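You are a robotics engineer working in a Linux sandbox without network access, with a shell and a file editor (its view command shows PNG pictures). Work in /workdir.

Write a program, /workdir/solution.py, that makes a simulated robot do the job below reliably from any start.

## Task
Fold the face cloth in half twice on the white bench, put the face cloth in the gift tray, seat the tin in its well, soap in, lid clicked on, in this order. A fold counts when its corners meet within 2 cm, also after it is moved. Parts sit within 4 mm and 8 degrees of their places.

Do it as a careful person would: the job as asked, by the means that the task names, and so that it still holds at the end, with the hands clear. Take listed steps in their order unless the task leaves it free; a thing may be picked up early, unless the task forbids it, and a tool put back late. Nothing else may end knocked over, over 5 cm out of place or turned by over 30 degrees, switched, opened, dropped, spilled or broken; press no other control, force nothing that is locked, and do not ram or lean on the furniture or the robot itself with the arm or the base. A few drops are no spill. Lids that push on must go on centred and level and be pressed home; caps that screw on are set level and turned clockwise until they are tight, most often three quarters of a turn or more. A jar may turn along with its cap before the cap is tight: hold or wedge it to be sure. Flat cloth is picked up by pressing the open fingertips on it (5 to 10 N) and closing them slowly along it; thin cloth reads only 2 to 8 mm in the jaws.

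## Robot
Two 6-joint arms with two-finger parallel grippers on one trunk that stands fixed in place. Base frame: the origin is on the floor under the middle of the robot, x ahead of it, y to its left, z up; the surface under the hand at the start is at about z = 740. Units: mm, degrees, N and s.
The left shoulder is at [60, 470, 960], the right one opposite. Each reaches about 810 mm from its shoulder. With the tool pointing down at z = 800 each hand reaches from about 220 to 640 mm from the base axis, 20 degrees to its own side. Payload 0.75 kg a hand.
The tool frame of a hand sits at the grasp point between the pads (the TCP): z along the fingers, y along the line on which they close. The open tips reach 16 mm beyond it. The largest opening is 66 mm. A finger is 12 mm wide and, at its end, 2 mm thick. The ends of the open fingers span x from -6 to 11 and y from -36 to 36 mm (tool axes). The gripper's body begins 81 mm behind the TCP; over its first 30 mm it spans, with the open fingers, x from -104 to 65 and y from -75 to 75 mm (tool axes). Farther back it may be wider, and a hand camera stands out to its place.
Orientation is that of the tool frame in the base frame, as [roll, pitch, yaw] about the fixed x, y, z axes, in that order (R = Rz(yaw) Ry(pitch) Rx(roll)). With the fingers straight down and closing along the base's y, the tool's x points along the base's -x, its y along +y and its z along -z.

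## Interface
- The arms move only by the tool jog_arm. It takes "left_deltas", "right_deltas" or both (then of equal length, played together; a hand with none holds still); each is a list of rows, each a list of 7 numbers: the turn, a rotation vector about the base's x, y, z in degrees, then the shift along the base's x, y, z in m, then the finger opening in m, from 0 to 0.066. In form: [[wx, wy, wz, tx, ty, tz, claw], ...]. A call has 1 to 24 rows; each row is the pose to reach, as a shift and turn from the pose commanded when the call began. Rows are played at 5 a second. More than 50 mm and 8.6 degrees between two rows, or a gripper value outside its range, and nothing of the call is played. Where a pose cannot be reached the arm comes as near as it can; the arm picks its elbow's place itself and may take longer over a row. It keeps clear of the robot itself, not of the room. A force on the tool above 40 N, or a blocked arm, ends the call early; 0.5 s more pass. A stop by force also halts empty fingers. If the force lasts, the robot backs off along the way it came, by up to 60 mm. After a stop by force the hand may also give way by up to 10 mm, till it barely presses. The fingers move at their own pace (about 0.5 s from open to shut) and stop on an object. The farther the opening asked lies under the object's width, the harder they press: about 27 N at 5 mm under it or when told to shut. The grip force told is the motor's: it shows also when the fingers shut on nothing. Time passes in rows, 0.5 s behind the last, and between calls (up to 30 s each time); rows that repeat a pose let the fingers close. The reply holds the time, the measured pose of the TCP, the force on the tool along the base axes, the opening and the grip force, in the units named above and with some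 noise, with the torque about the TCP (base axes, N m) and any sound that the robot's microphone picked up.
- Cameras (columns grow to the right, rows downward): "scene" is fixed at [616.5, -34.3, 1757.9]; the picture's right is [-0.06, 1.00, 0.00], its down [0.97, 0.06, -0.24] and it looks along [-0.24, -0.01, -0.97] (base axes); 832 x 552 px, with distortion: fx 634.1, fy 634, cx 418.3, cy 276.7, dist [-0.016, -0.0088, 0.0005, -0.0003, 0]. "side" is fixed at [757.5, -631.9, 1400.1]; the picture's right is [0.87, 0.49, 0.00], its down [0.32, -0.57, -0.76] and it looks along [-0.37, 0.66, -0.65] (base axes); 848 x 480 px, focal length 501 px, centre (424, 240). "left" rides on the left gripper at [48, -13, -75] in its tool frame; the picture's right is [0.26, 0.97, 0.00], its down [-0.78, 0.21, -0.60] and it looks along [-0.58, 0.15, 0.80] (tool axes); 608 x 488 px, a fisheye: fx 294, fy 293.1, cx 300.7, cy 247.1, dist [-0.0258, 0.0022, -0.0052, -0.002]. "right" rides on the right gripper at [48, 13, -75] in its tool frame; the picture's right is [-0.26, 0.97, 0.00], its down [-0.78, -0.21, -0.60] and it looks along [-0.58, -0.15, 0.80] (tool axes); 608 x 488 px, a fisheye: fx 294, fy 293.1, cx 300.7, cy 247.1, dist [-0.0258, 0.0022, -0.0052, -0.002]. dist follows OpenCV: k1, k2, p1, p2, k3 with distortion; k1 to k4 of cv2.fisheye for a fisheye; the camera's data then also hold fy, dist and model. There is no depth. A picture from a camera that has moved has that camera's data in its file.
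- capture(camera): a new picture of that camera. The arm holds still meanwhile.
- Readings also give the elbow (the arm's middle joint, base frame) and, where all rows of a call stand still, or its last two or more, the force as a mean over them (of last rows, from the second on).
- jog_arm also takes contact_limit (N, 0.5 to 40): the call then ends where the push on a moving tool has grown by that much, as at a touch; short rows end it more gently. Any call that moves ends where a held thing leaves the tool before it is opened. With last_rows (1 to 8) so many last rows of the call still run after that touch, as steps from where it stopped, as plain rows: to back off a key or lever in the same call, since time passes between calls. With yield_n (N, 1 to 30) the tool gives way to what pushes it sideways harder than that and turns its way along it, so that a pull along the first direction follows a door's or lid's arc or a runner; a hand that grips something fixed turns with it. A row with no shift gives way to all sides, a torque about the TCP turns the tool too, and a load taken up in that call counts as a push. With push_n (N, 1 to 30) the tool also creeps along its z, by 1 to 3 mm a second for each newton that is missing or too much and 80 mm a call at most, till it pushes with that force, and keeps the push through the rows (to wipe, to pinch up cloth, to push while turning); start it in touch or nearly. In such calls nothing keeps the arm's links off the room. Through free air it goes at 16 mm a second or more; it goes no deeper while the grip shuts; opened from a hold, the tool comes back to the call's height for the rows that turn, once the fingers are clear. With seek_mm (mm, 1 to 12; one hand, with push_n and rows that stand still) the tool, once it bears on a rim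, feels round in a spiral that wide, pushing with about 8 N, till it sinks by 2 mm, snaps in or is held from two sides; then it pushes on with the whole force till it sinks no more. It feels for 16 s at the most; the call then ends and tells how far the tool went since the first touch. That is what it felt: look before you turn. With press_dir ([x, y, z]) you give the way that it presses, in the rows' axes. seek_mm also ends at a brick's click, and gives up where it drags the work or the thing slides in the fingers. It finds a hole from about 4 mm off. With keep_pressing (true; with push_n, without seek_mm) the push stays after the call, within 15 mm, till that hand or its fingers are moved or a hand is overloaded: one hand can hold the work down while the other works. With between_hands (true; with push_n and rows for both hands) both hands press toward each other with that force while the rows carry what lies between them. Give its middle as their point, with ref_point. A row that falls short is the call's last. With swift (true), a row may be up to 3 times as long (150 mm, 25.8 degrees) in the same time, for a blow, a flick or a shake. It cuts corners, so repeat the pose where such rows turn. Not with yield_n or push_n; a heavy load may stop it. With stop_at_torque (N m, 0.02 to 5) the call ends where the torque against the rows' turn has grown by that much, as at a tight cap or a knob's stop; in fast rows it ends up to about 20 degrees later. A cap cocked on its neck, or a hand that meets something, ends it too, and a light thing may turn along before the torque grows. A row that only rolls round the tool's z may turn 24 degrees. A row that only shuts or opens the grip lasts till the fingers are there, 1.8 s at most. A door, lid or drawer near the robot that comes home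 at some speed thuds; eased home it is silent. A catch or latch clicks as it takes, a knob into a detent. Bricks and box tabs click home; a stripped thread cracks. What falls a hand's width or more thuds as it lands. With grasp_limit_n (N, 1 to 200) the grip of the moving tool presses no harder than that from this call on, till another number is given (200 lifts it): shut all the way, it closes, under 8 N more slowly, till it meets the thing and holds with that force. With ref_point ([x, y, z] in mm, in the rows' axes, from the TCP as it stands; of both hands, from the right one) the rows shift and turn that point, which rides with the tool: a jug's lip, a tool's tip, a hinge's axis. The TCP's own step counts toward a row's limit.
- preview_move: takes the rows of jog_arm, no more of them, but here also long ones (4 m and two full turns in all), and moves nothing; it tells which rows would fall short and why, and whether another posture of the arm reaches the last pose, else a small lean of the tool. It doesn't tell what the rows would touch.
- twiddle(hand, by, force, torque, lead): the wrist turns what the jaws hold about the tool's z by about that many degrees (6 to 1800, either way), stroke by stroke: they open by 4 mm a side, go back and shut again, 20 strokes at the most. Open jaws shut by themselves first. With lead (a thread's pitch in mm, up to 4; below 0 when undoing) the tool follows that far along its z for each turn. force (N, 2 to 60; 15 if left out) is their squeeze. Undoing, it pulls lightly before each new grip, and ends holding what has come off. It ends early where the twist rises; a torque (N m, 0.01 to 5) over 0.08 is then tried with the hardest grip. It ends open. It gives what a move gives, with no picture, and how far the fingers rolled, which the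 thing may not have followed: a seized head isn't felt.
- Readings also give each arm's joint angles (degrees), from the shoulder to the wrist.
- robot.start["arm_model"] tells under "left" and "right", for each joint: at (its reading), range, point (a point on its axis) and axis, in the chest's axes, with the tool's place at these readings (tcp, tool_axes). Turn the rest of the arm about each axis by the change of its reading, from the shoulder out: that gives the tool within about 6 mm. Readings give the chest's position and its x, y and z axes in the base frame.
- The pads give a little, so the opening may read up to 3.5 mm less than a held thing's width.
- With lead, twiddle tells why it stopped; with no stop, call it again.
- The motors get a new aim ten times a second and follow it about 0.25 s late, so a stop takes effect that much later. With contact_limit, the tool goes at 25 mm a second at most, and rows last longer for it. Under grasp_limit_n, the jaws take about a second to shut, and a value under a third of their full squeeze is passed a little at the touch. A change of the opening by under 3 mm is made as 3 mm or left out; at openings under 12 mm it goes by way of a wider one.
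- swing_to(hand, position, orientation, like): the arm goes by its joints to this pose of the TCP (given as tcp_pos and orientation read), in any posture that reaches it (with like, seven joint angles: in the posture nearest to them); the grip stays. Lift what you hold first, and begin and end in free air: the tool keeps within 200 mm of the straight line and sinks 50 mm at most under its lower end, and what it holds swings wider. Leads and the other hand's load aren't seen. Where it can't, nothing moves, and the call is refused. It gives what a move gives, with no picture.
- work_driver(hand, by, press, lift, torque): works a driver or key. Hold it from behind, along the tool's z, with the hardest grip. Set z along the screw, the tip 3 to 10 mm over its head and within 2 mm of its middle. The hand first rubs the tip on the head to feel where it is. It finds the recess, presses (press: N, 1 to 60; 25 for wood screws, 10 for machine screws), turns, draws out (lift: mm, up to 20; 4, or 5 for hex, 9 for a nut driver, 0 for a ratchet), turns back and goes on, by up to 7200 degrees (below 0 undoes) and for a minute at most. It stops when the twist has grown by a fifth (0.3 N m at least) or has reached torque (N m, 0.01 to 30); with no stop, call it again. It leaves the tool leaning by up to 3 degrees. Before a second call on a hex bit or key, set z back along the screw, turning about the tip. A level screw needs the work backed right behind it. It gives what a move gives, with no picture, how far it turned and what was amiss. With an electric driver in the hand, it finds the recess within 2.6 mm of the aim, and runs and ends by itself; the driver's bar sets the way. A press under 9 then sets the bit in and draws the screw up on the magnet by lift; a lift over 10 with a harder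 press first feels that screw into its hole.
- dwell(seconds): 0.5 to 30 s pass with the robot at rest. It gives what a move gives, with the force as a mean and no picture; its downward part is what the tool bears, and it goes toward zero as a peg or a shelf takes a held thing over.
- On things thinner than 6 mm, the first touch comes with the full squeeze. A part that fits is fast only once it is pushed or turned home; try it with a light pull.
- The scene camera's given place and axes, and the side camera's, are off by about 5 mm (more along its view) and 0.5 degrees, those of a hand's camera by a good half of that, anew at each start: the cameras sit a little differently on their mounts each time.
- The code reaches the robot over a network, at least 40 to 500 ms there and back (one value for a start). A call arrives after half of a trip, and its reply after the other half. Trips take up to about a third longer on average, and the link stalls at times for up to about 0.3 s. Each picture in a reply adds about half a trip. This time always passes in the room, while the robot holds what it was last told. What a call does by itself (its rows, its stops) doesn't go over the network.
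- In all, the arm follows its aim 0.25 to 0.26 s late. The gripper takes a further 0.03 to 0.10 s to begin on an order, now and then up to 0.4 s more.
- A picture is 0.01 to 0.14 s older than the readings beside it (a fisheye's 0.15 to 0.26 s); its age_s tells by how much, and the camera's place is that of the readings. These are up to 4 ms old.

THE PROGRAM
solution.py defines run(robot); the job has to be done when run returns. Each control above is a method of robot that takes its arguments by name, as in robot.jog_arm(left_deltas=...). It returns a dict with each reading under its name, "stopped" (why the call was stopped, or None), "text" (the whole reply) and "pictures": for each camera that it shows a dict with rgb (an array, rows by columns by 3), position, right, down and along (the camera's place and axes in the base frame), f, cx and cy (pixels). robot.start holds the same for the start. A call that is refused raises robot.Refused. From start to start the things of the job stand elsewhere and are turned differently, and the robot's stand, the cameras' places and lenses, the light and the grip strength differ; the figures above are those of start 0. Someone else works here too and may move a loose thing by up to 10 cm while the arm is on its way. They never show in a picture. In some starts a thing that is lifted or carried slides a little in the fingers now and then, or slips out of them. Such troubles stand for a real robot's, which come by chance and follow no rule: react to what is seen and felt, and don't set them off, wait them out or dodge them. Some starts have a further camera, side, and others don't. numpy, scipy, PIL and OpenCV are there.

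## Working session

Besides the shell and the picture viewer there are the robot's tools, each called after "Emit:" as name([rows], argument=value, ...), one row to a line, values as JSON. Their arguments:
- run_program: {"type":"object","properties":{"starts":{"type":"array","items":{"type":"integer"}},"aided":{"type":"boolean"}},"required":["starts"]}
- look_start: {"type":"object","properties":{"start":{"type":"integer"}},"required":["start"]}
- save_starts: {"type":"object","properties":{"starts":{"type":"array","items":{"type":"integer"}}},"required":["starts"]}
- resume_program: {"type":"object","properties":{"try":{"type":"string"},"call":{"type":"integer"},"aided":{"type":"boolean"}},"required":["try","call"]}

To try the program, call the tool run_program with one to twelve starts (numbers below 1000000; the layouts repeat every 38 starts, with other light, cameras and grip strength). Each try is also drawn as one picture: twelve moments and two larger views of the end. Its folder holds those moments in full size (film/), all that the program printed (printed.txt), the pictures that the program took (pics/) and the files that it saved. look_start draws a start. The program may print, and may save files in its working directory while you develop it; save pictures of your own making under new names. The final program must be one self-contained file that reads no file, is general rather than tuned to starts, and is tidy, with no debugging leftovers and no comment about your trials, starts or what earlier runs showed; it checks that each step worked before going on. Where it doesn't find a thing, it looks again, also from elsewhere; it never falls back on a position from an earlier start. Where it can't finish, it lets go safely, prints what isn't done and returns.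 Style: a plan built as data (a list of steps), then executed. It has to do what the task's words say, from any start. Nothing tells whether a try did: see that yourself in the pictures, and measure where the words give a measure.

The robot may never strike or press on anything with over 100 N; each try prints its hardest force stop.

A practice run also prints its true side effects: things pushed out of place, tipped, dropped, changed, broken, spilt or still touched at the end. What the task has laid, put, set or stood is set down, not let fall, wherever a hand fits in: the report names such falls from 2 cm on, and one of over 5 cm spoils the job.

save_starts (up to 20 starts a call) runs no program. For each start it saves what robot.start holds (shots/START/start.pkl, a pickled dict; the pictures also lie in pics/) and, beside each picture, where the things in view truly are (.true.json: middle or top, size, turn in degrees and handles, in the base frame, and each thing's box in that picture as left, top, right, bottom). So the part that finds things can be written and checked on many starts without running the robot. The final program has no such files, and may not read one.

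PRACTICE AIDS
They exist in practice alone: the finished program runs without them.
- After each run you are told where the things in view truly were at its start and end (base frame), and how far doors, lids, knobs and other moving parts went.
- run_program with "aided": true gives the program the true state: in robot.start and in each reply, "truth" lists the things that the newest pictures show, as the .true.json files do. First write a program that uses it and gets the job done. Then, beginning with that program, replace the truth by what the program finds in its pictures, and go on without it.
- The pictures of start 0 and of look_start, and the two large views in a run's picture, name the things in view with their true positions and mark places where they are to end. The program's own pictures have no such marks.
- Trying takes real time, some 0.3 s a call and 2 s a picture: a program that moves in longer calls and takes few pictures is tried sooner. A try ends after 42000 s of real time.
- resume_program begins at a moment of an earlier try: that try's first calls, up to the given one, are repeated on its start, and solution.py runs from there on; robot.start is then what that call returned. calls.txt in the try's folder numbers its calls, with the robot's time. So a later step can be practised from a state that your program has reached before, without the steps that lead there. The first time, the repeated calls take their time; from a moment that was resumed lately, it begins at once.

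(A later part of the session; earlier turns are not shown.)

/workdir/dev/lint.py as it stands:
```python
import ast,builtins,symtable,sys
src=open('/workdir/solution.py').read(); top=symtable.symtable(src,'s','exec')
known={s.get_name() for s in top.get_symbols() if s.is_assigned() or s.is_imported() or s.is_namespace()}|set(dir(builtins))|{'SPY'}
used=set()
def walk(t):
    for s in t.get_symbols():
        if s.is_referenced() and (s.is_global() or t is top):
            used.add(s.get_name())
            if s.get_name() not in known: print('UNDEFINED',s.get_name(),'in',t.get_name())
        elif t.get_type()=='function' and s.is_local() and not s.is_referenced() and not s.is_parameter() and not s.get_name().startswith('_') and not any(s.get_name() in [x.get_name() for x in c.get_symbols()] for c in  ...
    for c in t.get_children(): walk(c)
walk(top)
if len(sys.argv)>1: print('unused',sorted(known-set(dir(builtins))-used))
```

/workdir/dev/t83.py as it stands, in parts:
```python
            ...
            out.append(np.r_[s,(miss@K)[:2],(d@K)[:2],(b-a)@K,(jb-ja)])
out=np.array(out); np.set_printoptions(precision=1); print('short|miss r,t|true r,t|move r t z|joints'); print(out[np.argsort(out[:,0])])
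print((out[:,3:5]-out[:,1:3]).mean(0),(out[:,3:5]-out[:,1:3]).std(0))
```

```bash
cd /workdir && sed -i 's/np.set_printoptions(precision=1)/np.set_printoptions(precision=1,threshold=99999)/' dev/t83.py && python3 dev/t83.py 034,028,026,027
```

```text
short|miss r,t|true r,t|move r t z|joints
[[ -3.4  -0.3   0.5   0.8   0.6  -0.5  -0.1 -11.2   0.1  -0.2   2.9  -0.5  -4.    0. ]
 [ -2.4  -0.1  -0.5   0.    0.   -0.8   0.5 -11.4   0.    0.8   0.8  -0.3  -1.7   0.2]
 [ -1.7  -0.5   0.4   0.    0.   -1.2  -0.3 -10.7   0.    1.    0.    0.1  -0.6   0.1]
 [ -1.3   0.4  -0.    0.9   0.5  -1.5   0.4 -11.9   0.    1.3   0.1  -0.2  -0.8   0.1]
 [ -1.2  -0.7   0.4   0.2   1.4  -0.6  -0.7 -11.3   0.1   1.2   0.1  -0.1  -1.1   0.2]
 [ -1.1  -0.4  -0.1  -1.4   0.1   0.2  -1.  -12.7  -0.1   1.1   0.4   0.6  -1.6  -0. ]
 [ -0.9   0.1  -0.1   0.    0.   -0.9   0.3 -10.1   0.    0.9   0.3  -0.2  -0.9   0.1]
 [ -0.9   0.5   0.4   0.8   0.5  -1.8  -0.5 -10.4   0.    0.7   0.6   0.   -1.1  -0.1]
 [ -0.8  -0.9   0.1   0.    0.   -1.   -0.4 -10.7   0.    1.1   0.2   0.1  -1.   -0.2]
 [ -0.8  -0.4  -0.    0.5  -0.9   0.3  -0.6 -10.4   0.    0.7   0.7   0.1  -1.9   0.1]
 [ -0.6   0.3  -0.1   1.4  -0.3  -2.3  -0.6 -10.    0.    1.1   0.    0.2  -0.4  -0. ]
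 [ -0.5  -0.9  -0.4  -0.9  -0.4   0.9  -0.   -9.7   0.    0.8   0.5   0.   -1.7  -0.2]
 [ -0.4   0.    0.    0.    0.   -0.9  -0.1  -9.9   0.    0.9   0.3  -0.   -0.9   0. ]
 [ -0.3   0.2   0.3   0.8   0.6  -1.4  -0.6 -11.5   0.    0.4   1.6   0.1  -2.3   0.1]
 [ -0.1  -0.5   0.1   0.    0.   -0.1  -0.9  -9.6   0.3   0.9   0.2  -0.8  -1.1   0.7]
 [ -0.1  -0.3   0.2  -0.6   0.8  -0.2  -0.6 -11.8  -0.    0.9   0.6   0.3  -1.7  -0.1]
 [ -0.1  -0.1   0.6   0.    0.   -0.1  -1.3  -9.9  -0.    1.1   0.    0.6  -1.1  -0.3]
 [ -0.1   0.5  -0.2   0.    0.   -0.3  -0.3 -10.5   0.    1.    0.2   0.   -1.1  -0. ]
 [  0.1  -0.5   0.1  -0.5   0.9   0.2  -0.7  -9.8   0.1   1.3  -0.4  -0.2  -0.5   0.3]
 [  0.1  -0.1   0.3   0.    0.   -0.9  -0.6 -10.9   0.    1.    0.1   0.2  -0.8   0. ]
 [  0.1  -0.1   0.1   0.1   1.4   0.2  -0.3  -9.2   0.    0.9   0.1  -0.   -1.   -0. ]
 [  0.2  -0.1  -0.5   0.    0.   -0.7   0.3  -8.7   0.1   0.1   1.7  -0.4  -2.4   0.2]
 [  0.2   0.1  -0.2   1.4  -0.2  -0.2   0.1 -10.2  -0.    1.3  -0.6   0.1  -0.1   0. ]
 [  0.2  -0.5   0.3  -0.6   0.8   1.   -1.3  -8.9  -0.    0.6   0.7   0.5  -1.9  -0.2]
 [  0.2  -1.   -0.5  -0.6   0.8   1.6  -0.  -10.4  -0.    1.4  -0.7   0.1  -0.7   0. ]
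 [  0.3  -0.2  -0.4   0.    0.    1.3  -0.1  -8.    0.1   2.   -2.6  -0.3   2.4   0.3]
 [  0.3   0.2  -0.1   0.    0.   -0.7  -0.4  -9.2  -0.    0.6   0.8   0.2  -1.4  -0.1]
 [  0.4  -0.1   0.    0.    0.    2.5  -1.1  -8.9   0.2   1.5  -1.2  -0.3  -0.2  -0. ]
 [  0.6   0.1  -0.    0.9   0.5  -1.4  -0.5  -8.7  -0.2   0.9   0.4   1.   -1.1  -0.7]
 [  0.7  -0.8  -0.4  -0.9  -0.5   2.   -1.1  -9.2  -0.1   1.3  -0.6   0.6  -0.8  -0.1]
 [  0.7  -0.3   0.3   0.    0.    1.   -1.1  -9.5   0.    1.2  -0.6   0.3  -0.5  -0. ]
 [  0.7   0.1  -0.2   0.8   0.6  -1.1  -0.6 -10.2  -0.    0.8   0.4   0.2  -1.   -0.1]
 [  0.7   0.5  -0.9   0.6  -0.8  -1.8   0.2  -9.3  -0.1   0.5   0.9   0.5  -1.4  -0.6]
 [  0.7   0.3  -0.6   1.4  -0.2  -0.8   0.2  -9.4   0.3   0.2   1.8  -1.3  -2.6   0.7]
 [  0.8   0.1   0.4   0.9   0.5  -0.4  -0.1  -9.5   0.1   0.3   1.7  -0.3  -3.1  -0.2]
 [  0.8  -0.2  -0.3   0.    0.   -0.5   0.2  -8.9  -0.    0.7   0.6  -0.1  -1.5  -0.1]
 [  0.9  -0.3  -0.9  -0.2  -1.4   0.7   0.8 -11.3  -0.1   1.1   0.2   0.   -1.3  -0. ]
 [  1.    1.1  -0.    2.8  -0.1  -0.7   0.  -12.8   0.2  -0.6   4.2  -0.8  -5.5   0.2]
 [  1.4  -0.1  -0.3   1.4  -0.4   1.1   0.3  -8.6   0.    1.3  -0.4  -0.4  -0.7   0.4]
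 [  1.4  -1.1   0.6  -0.5   0.9   1.4  -1.8  -8.1   0.3   0.9   0.1  -0.4  -1.5   0.5]
 [  1.5  -0.8  -0.1   0.    0.    2.7  -0.5  -8.1  -0.1   1.4  -0.7   0.7  -0.7  -0.8]
 [  1.5  -0.   -0.1   0.7   0.7   1.    0.5  -8.5   0.1   1.   -0.2  -0.5  -0.9   0.3]
 [  1.7  -0.4  -0.6   0.6  -0.8   0.7  -0.3  -7.8   0.    1.3  -1.2   0.    0.3   0.1]
 [  1.8  -0.1   0.3  -0.6   0.8  -0.1  -0.6  -8.1   0.1   0.6   0.5  -0.1  -1.2   0.2]
 [  1.8  -0.9   0.8  -0.7   0.7   1.7  -1.6  -9.2   0.    1.2  -0.5   0.6  -0.9  -0.2]
 [  2.3  -0.5  -0.6   0.5  -0.9   1.1  -0.2  -6.6  -0.    1.   -0.7   0.2  -0.2  -0.1]
 [  2.7  -0.4   0.5   0.    0.    1.   -0.4  -6.4   0.    0.8  -0.2  -0.   -0.6   0. ]
 [  3.6   0.1   0.1   0.    0.    0.8  -0.1  -5.8   0.    0.6   0.1  -0.2  -1.    0.1]
 [  3.7   0.1  -1.2   0.6  -0.8   2.8   0.3  -5.4  -0.    0.3   0.9  -0.   -2.4  -0.1]
 [  3.7   0.4  -0.2   0.9   0.5   1.   -0.5  -6.1   0.    0.7   0.2   0.2  -1.3  -0.1]
 [  3.7   0.4  -0.3   0.    0.    1.8  -0.3  -6.   -0.    0.6   0.1   0.1  -1.3  -0.1]
 [  3.9  -0.3   0.5  -0.6   0.8   2.8  -0.4  -5.3   0.1   1.5  -2.   -0.1   0.6   0.2]
 [  3.9  -0.4   0.4   0.2   1.4   1.   -0.7  -6.5   0.    0.7   0.1   0.2  -1.   -0.1]
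 [  4.    0.4   0.1   0.6  -0.8   0.3  -0.2  -7.3   0.    0.7   0.2   0.   -1.    0. ]
 [  4.1  -0.6  -0.4  -0.8  -0.6   2.5  -0.6  -5.6  -0.    0.7  -0.    0.4  -1.3  -0.6]
 [  4.3  -0.1  -0.5   0.    0.    1.8  -0.4  -5.   -0.    0.6   0.2   0.4  -1.3  -0.8]
 [  4.3   0.3  -1.1   0.5  -0.9   1.9  -0.2  -3.9   0.    0.6  -0.1   0.   -0.9   0. ]
 [  4.4  -1.1  -0.2  -0.7  -0.7   2.5   0.2  -4.4   0.1   0.6  -0.2  -0.4  -1.1   0. ]
 [  4.7  -0.7  -0.8   0.6  -0.8   1.    0.6  -4.8   0.    0.4   0.2  -0.3  -0.9  -0.1]
 [  4.7  -0.    0.4   0.    0.    1.4  -0.5  -5.5   0.    0.3   0.5   0.   -1.3   0. ]
 [  4.8   0.1   0.3   0.9   0.5   1.   -0.3  -5.    0.    0.3   0.7   0.   -1.7  -0.1]
 [  4.8   0.   -0.7   0.6  -0.8   0.5  -0.6  -5.2   0.    0.3   0.6   0.2  -1.3  -0.1]
 [  4.9   0.    0.4  -0.4   0.9   1.8  -3.2  -5.8   0.2   1.   -0.9   0.3  -0.2  -0. ]
 [  4.9  -0.1   0.1   1.4  -0.4   1.7  -0.7  -5.4   0.    0.9  -0.6   0.2  -0.3  -0. ]
 [  5.   -0.   -1.    0.6  -0.8   1.7  -0.3  -4.7  -0.    0.5   0.2   0.1  -1.1  -0.1]
 [  5.    0.6   0.2   1.8   0.9   0.7  -0.1  -5.3   0.    0.3   0.5  -0.   -1.3   0. ]
 [  5.1  -0.9   0.2   0.    0.    3.2  -0.4  -5.1   0.1   1.1  -1.1  -0.1  -0.3   0.2]
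 [  5.2  -1.   -0.7   0.    0.    2.2   0.6  -3.8  -0.2   0.7  -0.5   0.6  -0.5  -0.4]
 [  5.2  -0.3  -1.   -0.7  -0.7   2.1  -0.6  -4.1   0.    0.3   0.6   0.1  -1.7  -0. ]
 [  5.3  -1.2   0.1   0.    0.    3.1  -0.1  -4.4   0.    1.   -0.9  -0.1  -0.2   0.2]
 [  5.3   0.3  -0.6   0.6  -0.8   0.6  -1.   -5.5   0.    0.4   0.4   0.3  -1.2  -0.4]
 [  5.4   0.2  -0.6   0.5  -0.8   2.2  -0.6  -5.    0.    0.9  -0.8   0.1  -0.2   0.1]
 [  5.6   0.6   0.1   0.8   0.6   2.1  -0.3  -4.5   0.    0.9  -0.9   0.1  -0.1   0.1]
 [  5.7  -0.7   0.    0.    0.    5.   -0.9  -4.7   0.2   1.2  -1.3  -0.4  -0.6   0.4]
 [  5.7  -0.3   0.1   0.9   0.5   3.1  -0.3  -4.4   0.    1.2  -1.4  -0.1   0.3   0.2]
 [  5.9  -0.2  -0.    1.3  -0.4   2.4  -0.2  -4.5   0.    0.6   0.1   0.3  -1.5  -0.5]
 [  6.5  -0.8   0.2   0.    0.    3.1  -0.4  -3.7   0.    0.4   0.1   0.   -1.5   0.1]
 [  6.5   0.4   0.6  -0.6   0.8   1.1   4.8  -3.2  -0.4   0.3   0.1  -0.   -0.7  -0.3]
 [  8.1   0.7   0.1   2.2   0.    3.   -0.4  -2.1   0.    0.2   0.4   0.1  -1.5  -0.2]]
[0.4 0.1] [0.6 0.4]
```

```bash
cd /workdir; ls; ls src dev; wc -l src/*; cat dev/build.sh
```

```text
__pycache__
dev
pics
runs
shots
solution.py
src
start0
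dev:
an1.py
an2.py
build.sh
camerr.py
e1.py
e2.py
e3.py
e4.py
f1.py
fing.py
fing2.py
g_fold_014.py
g_fold_025.py
g_fold_026.py
g_fold_028.py
g_fold_029.py
g_fold_030.py
g_fold_032.py
g_fold_033.py
g_fold_old.py
geo.py
h_pack_021.py
hooks.py
img
kin.py
layouts.txt
ld.py
lib0.py
lint.py
m10.py
m11.py
m4.py
m5.py
m6.py
m7.py
m8.py
m9.py
mkstate.py
mock.py
mont.py
ov.py
pm.py
pm2.py
poseerr.pkl
rbuild.sh
resume.py
sheet.py
states_034.pkl
t1.py
t10.py
t11.py
t12.py
t13.py
t14.py
t15.py
t16.py
t17.py
t18.py
t19.py
t2.py
t20.py
t21.py
t22.py
t23.py
t24.py
t25.py
t26.py
t27.py
t28.py
t29.py
t3.py
t30.py
t31.py
t32.py
t33.py
t4.py
t40.py
t41.py
t42.py
t43.py
t44.py
t45.py
t5.py
t50.py
t51.py
t52.py
t53.py
t54.py
t55.py
t56.py
t57.py
t58.py
t59.py
t6.py
t60.py
t61.py
t62.py
t63.py
t64.py
t65.py
t66.py
t67.py
t68.py
t69.py
t7.py
t70.py
t71.py
t72.py
t73.py
t74.py
t75.py
t76.py
t77.py
t78.py
t79.py
t8.py
t80.py
t81.py
t82.py
t83.py
t9.py
tab.py
tray1.py
x1.py
x10.py
x11.py
x12.py
x13.py
x14.py
x15.py
x16.py
x17.py
x18.py
x19.py
x2.py
x20.py
x3.py
x4.py
x5.py
x6.py
x7.py
x8.py
x9.py
zoom.py

src:
a_base.py
b_view.py
c_parts.py
d_cloth.py
e_arm.py
f_cal.py
g_fold.py
h_pack.py
y_plan.py
  111 src/a_base.py
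  275 src/b_view.py
  113 src/c_parts.py
   85 src/d_cloth.py
  254 src/e_arm.py
  154 src/f_cal.py
  288 src/g_fold.py
  303 src/h_pack.py
   47 src/y_plan.py
 1630 total
#!/bin/bash
# build.sh [experiment]  -> solution.py
cd /workdir
if [ -n "$1" ]; then cat src/[a-y]_*.py dev/hooks.py dev/$1.py > solution.py; else cat src/[a-y]_*.py | grep -vE '^\s*(probe|note)\(' > solution.py; fi
python3 -m py_compile solution.py && python3 dev/lint.py && wc -l solution.py
```

```bash
cd /workdir; cat src/a_base.py src/e_arm.py
```

```text
"""Folds a face cloth twice, lays it in a gift tray and packs a soap tin beside it.

Lengths are in mm, angles in degrees and forces in N. A pose is a 4 x 4 matrix.
The world frame is the base frame, with its height tied to the bench top.
"""
import copy
from collections import namedtuple
from contextlib import suppress

import cv2
import numpy as np

BENCH = 740.0
WORK_AREA = (170.0, 930.0, -620.0, 640.0)   # x from, x to, y from, y to
UP = np.array([0.0, 0.0, 1.0])
HANDS = ("left", "right")
SIDE = {"left": 1, "right": -1}
EDGE_SLOPE = 0.008                          # least change per pixel that counts as an edge

OPEN = 66.0
FINGERTIPS = (5.5, 0.0, 16.0)               # in the tool frame
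WRIST = (0.0, 0.0, -200.0)
REACH = 584.0                               # from shoulder to wrist
PLAY = np.array([0.2, 0.58, 0.44, 0.07, 0.09, 0.12])   # by how much each joint trails its command

# The tray in its own frame: x runs toward the end with the well.
TRAY_HALF = (151.0, 111.0)
TRAY_WALL, TRAY_HEIGHT, TRAY_FLOOR = 6.0, 28.0, 5.0
DIVIDER_X, BLOCK_HEIGHT = 70.0, 15.0
WELL_X, WELL_RADIUS = 112.0, 26.6
COMPARTMENT_X = -37.5
TIN_TOP = 33.0                              # above the bench, when seated
TIN_BORE = 24.7                             # radius
LID_RISE = 3.2                              # of the lid's top above the tin's, when clicked on
LID_RING = (18.0, 22.0)                     # radii of the gold ring on the lid


class Trouble(Exception):
    """A step did not go as meant and has to be begun anew."""


# ---------------------------------------------------------------- geometry

def unit(vector):
    vector = np.asarray(vector, float)
    return vector / np.linalg.norm(vector, axis=-1, keepdims=True)


def heading(azimuth):
    return np.array([np.cos(np.radians(azimuth)), np.sin(np.radians(azimuth)), 0.0])


def azimuth_of(vector):
    return float(np.degrees(np.arctan2(vector[1], vector[0])))


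def wrapped(angle):
    return (angle + 180.0) % 360.0 - 180.0


def level(point, height):
    return np.array([point[0], point[1], height], float)


def turn(vector):
    return cv2.Rodrigues(np.radians(np.asarray(vector, float)))[0]


def turn_vector(rotation):
    skew = (rotation - rotation.T)[[2, 0, 1], [1, 2, 0]] / 2
    sine = np.linalg.norm(skew)
    return skew * np.degrees(np.arctan2(sine, (np.trace(rotation) - 1) / 2)) / max(sine, 1e-12)


def frame(position=(0, 0, 0), rotation=np.eye(3)):
    pose = np.eye(4)
    pose[:3, :3], pose[:3, 3] = rotation, position
    return pose


def inverse(pose):
    return frame(-pose[:3, 3] @ pose[:3, :3], pose[:3, :3].T)


def place(pose, points):
    return np.asarray(points, float) @ pose[:3, :3].T + pose[:3, 3]


def nudged(pose, step, pivot=None):
    """The pose shifted by step[:3] and turned by step[3:] about the pivot or its own origin."""
    pivot, rotation = pose[:3, 3] if pivot is None else pivot, turn(step[3:])
    return frame(pivot + rotation @ (pose[:3, 3] - pivot) + step[:3], rotation @ pose[:3, :3])


def moved(pose, shift):
    return frame(pose[:3, 3] + shift, pose[:3, :3])


def step_between(start, end):
    return np.r_[end[:3, 3] - start[:3, 3], turn_vector(end[:3, :3] @ start[:3, :3].T)]


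def solve(misfit, guess, spread, scale, rounds=4):
    """Robust least squares for unknowns that are expected within spread of zero."""
    x, spread = np.array(guess, float), np.asarray(spread, float)
    for _ in range(rounds):
        error = misfit(x)
        slopes = np.array([(misfit(x + dx) - error) / 1e-3 for dx in np.eye(len(x)) * 1e-3])
        weighted = slopes / (1 + (error / scale) ** 2)
        x -= np.linalg.solve(weighted @ slopes.T + np.diag(spread ** -2.0), weighted @ error + x / spread ** 2)
    return x


# ---------------------------------------------------------------- the arms

def tool_pose(target, azimuth, lean=0.0, roll=0.0, point=(0, 0, 0)):
    """Puts a point of the tool frame on the target, with the hand facing the azimuth.

    lean swings the fingertips forward about the line on which they close, roll swings them to the left.
    """
    rotation = turn(UP * azimuth) @ turn([roll, 0, 0]) @ turn([0, -lean, 0]) @ np.diag([-1.0, 1.0, -1.0])
    return frame(target - rotation @ np.asarray(point, float), rotation)


def waypoints(start, goals, step, swing):
    """Poses of each hand in equally many even steps from start through the goals."""
    poses = {hand: [] for hand in goals}
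    for ends in zip(*goals.values()):
        ends = dict(zip(goals, ends))
        gaps = {hand: step_between(start[hand], ends[hand]) for hand in goals}
        count = int(max(max(np.linalg.norm(gap[:3]) / step, np.linalg.norm(gap[3:]) / swing) for gap in gaps.values())) + 1
        for hand in goals:
            poses[hand] += [nudged(start[hand], gaps[hand] * (k + 1) / count) for k in range(count)]
        start = ends
    return poses


class Arm:
    """An arm's joints, with what is learnt about where its tool and camera truly are."""

    def __init__(self, hand, start):
        model = start["arm_model"][hand]
        chest = frame(start["chest position"], np.array(start["chest axes"], float).T)
        self.hand = hand
        self.moving = [i for i, axis in enumerate(model["axis"]) if np.any(axis)]
        self.rest = np.array(model["at"], float)[self.moving]
        self.limits = np.array(model["range"], float)[self.moving]
        self.points = place(chest, model["point"])[self.moving]
        self.axes = unit(np.array(model["axis"], float)[self.moving]) @ chest[:3, :3].T
        u, _, v = np.linalg.svd(np.array(model["tool_axes"], float).T)
        self.rest_pose = chest @ frame(model["tcp"], u @ v)
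        self.shoulder = self.points[1]
        self.offsets, self.shift, self.lead = np.zeros(6), np.zeros(3), np.zeros(6)
        self.read(start)
        self.opening = float(np.clip(self.width, 0, OPEN))
        self.stated_mount = self.mount = inverse(self.forward(self.joints)[0]) @ stated_pose(start["pictures"][hand])

    def read(self, reply):
        self.joints = np.array(reply[self.hand + "_joint angles"], float)[self.moving]
        self.width = float(reply[self.hand + "_grip_width"])
        self.force = np.array(reply[self.hand + "_force"], float)
        roll, pitch, yaw = reply[self.hand + "_orientation"]
        stated = frame(reply[self.hand + "_tcp_pos"], turn([0, 0, yaw]) @ turn([0, pitch, 0]) @ turn([roll, 0, 0]))
        self.joints = self.backward(stated, self.joints)

    def forward(self, joints):
        """The tool pose by the arm's model, and its change per degree of each joint."""
        chain, axes, points = np.eye(4), [], []
        for axis, point, angle in zip(self.axes, self.points, joints - self.rest):
            axes.append(chain[:3, :3] @ axis)
            points.append(place(chain, point))
            rotation = turn(axis * angle)
            chain = chain @ frame(point - rotation @ point, rotation)
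        pose = chain @ self.rest_pose
        return pose, np.hstack([np.radians(np.cross(axes, pose[:3, 3] - points)), axes]).T

    def backward(self, pose, joints):
        for _ in range(25):
            reached, slopes = self.forward(joints)
            gap = step_between(reached, pose)
            if np.abs(gap).max() < 0.005:
                break
            joints = joints + np.clip(np.linalg.solve(slopes.T @ slopes + 1e-3 * np.eye(6), slopes.T @ gap), -15, 15)
        return joints

    def true_pose(self, joints):
        return moved(self.forward(joints + self.offsets)[0], self.shift)

    @property
    def pose(self):
        return self.true_pose(self.joints)

    @property
    def tips(self):
        return place(self.pose, FINGERTIPS)

    def reaches(self, pose, spare=0.0):
        return np.linalg.norm(place(pose, WRIST) - self.shoulder) <= REACH - spare

    def toward(self, point):
        return azimuth_of(point - self.shoulder)

    def raised_to(self, height):
        """The present pose lifted to at least this height, and drawn in where the arm's length demands it."""
        pose = moved(self.pose, UP * max(0, height - self.pose[2, 3]))
        while not self.reaches(pose, -8):
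            pose = moved(pose, -5 * heading(self.toward(pose[:3, 3])))
        return pose

    def least_lean(self, poses_at, least=0, most=45):
        """The smallest lean at which all the poses that poses_at(lean) lists are within reach."""
        for lean in range(least, most + 1):
            if all(self.reaches(pose) for pose in poses_at(lean)):
                return lean
        raise Trouble("out of the %s hand's reach" % self.hand)

    def margin(self, goals):
        """By how many degrees the joints stay clear of their stops, and the wrist of being straight, on the way."""
        if not all(self.reaches(pose) for pose in goals):
            return -90.0
        joints = np.array([entry[1] for entry in self.commands(waypoints({0: self.pose}, {0: goals}, 60, 12)[0])])
        stops = np.minimum(joints - self.limits[:, 0], self.limits[:, 1] - joints).min()
        return min(2 * stops - 16, np.abs(joints[:, 4]).min() - 12)

    def commands(self, poses):
        """For each true pose: the command that leads every joint by its play, the joints and that lead."""
        joints, lead, plan = self.joints, self.lead, []
        for pose in poses:
            goal = self.backward(moved(pose, -self.shift), joints + self.offsets) - self.offsets
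            joints, lead = goal, np.clip(lead + 12 * (goal - joints), -PLAY, PLAY)
            plan.append((self.forward(joints + lead)[0], joints, lead))
        return plan


def reaching(arm, point, azimuth, least=0, roll=0.0):
    """The most upright pose within reach that has the fingertips on the point."""
    def pose(lean):
        return tool_pose(point, azimuth, lean, roll, FINGERTIPS)
    return pose(arm.least_lean(lambda lean: [pose(lean)], least))


def tilted_into_reach(arm, pose):
    """The pose tilted about its fingertips toward the shoulder, as far as the arm's length demands."""
    tips = place(pose, FINGERTIPS)
    axis = heading(arm.toward(tips) - 90)

    def tilted(angle):
        return nudged(pose, np.r_[0, 0, 0, axis * angle], tips)
    return tilted(arm.least_lean(lambda angle: [tilted(angle)]))


class Rig:
    """The robot, moved and seen through in the true world frame."""

    def __init__(self, robot):
        self.robot = robot
        self.arms = {hand: Arm(hand, robot.start) for hand in HANDS}
        self.left, self.right = self.arms["left"], self.arms["right"]
        self.sounds = ""
        self.fixed = {name: stated_pose(picture) for name, picture in robot.start["pictures"].items() if name not in HANDS}
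        self.whites = {name: View(picture, stated_pose(picture)).white for name, picture in robot.start["pictures"].items()}

    def jog(self, rows, **options):
        try:
            reply = self.robot.jog_arm(**{hand + "_deltas": rows[hand] for hand in rows}, **options)
        except self.robot.Refused as refusal:
            raise Trouble("move refused: %s" % refusal)
        for arm in self.arms.values():
            arm.read(reply)
        for hand in rows:
            self.arms[hand].opening = rows[hand][-1][6] * 1000
        self.sounds += str(reply.get("heard") or "")
        return reply

    def follow(self, goals, step=34.0, opening=None, hold=0, **options):
        """Takes the hands through their lists of poses. Only a move with a contact limit may end early."""
        poses = waypoints({hand: self.arms[hand].pose for hand in goals}, goals, step, 6.5)
        count = len(next(iter(poses.values())))
        plans = {hand: self.arms[hand].commands(poses[hand]) for hand in goals}
        before = {hand: self.arms[hand].forward(self.arms[hand].joints + self.arms[hand].lead)[0] for hand in goals}
        commands = waypoints(before, {hand: [entry[0] for entry in plans[hand]] for hand in goals}, 49.0, 8.4)
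        for hand in goals:
            commands[hand] += commands[hand][-1:] * hold
        total = len(next(iter(commands.values())))
        for first in range(0, total, 24):
            rows = {}
            for hand in goals:
                claw = (self.arms[hand].opening if opening is None else opening) / 1000
                steps = [step_between(before[hand], pose) for pose in commands[hand][first:first + 24]]
                rows[hand] = [[*map(float, gap[3:]), *map(float, gap[:3] / 1000), float(claw)] for gap in steps]
                before[hand] = commands[hand][first:first + 24][-1]
            reply = self.jog(rows, **options)
            if reply["stopped"]:
                break
        for hand in goals:
            _, joints, lead = plans[hand][count - 1]
            arm = self.arms[hand]
            arm.lead = np.clip(lead + (0 if reply["stopped"] else joints - arm.joints), -PLAY, PLAY)
        if reply["stopped"] and "contact_limit" not in options:
            raise Trouble("move stopped: %s" % reply["stopped"])
        return reply

    def trace(self, hand, poses, openings):
        """Plays one pose and one opening in each row."""
        arm = self.arms[hand]
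        plan, before = arm.commands(poses), arm.forward(arm.joints + arm.lead)[0]
        for first in range(0, len(plan), 24):
            commands = [entry[0] for entry in plan[first:first + 24]]
            steps = [step_between(before, command) for command in commands]
            self.jog({hand: [[*map(float, gap[3:]), *map(float, gap[:3] / 1000), float(opening / 1000)]
                             for gap, opening in zip(steps, openings[first:])]})
            before = commands[-1]
        arm.lead = plan[-1][2]

    def go(self, goals, within=3.0, tries=5, **options):
        """Follows the poses, then corrects until the hands are that close to the last ones."""
        self.follow(goals, **options)
        for _ in range(tries):
            off = {hand: poses[-1:] for hand, poses in goals.items() if self.distance(hand, poses[-1]) > within}
            if not off:
                return
            self.follow(off, hold=1)

    def settle(self, hand, pose, within=1.0, tries=4):
        """Comes down onto the pose with every joint running the same way each time, so that its play does not matter."""
        arm = self.arms[hand]
        above, goal = (entry[1] for entry in arm.commands([moved(pose, UP * 12), pose]))
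        way = np.where(goal > above - 0.05, 1, -1)
        run_up = way * np.maximum(np.abs(goal - above), 2.8 * PLAY + 0.5)
        for _ in range(tries):
            self.follow({hand: [arm.true_pose(goal - run_up * share) for share in (1, 1, 0.7, 0.45, 0.25, 0.1, 0)]}, hold=2)
            arm.lead = way * PLAY
            miss = arm.tips - place(pose, FINGERTIPS)
            if np.linalg.norm(miss * [1, 1, 0.6]) < within:
                break

    def distance(self, hand, pose):
        gap = step_between(self.arms[hand].pose, pose)
        return max(np.linalg.norm(gap[:3]), np.linalg.norm(gap[3:]))

    def grip(self, hands, opening, rows=2, **options):
        return self.jog({hand: [[0.0] * 6 + [opening / 1000]] * rows for hand in hands}, **options)

    def press(self, hand, force, openings):
        """Pushes down while the fingers go through the openings. The wrist gives outward under load, so the push is aimed inward."""
        arm = self.arms[hand]
        slant = np.radians(np.clip(75 - np.linalg.norm((arm.tips - arm.shoulder)[:2]) / 15, 0, 50))
        direction = -UP * np.cos(slant) - heading(arm.toward(arm.tips)) * np.sin(slant)
        for _ in range(4):
            reply = self.jog({hand: [[0.0] * 6 + [opening / 1000] for opening in openings]}, grasp_limit_n=200,
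                             push_n=float(max(force * np.cos(slant), 1)), press_dir=direction.tolist())
            if "left the tool" not in str(reply["stopped"]):
                break
            openings = openings[int(np.argmin(np.abs(np.subtract(openings, arm.width)))):]

    def look(self, camera, mask=True):
        picture = self.robot.capture(camera=camera)["pictures"][camera]
        if camera not in HANDS:
            return View(picture, self.fixed[camera], self.whites[camera])
        arm = self.arms[camera]
        arm.joints = arm.backward(stated_pose(picture) @ inverse(arm.stated_mount), arm.joints)
        view = View(picture, arm.pose @ arm.mount, self.whites[camera])
        for body in finger_bodies(arm.width) if mask else ():
            view.hide(place(arm.pose, body))
        return view
```

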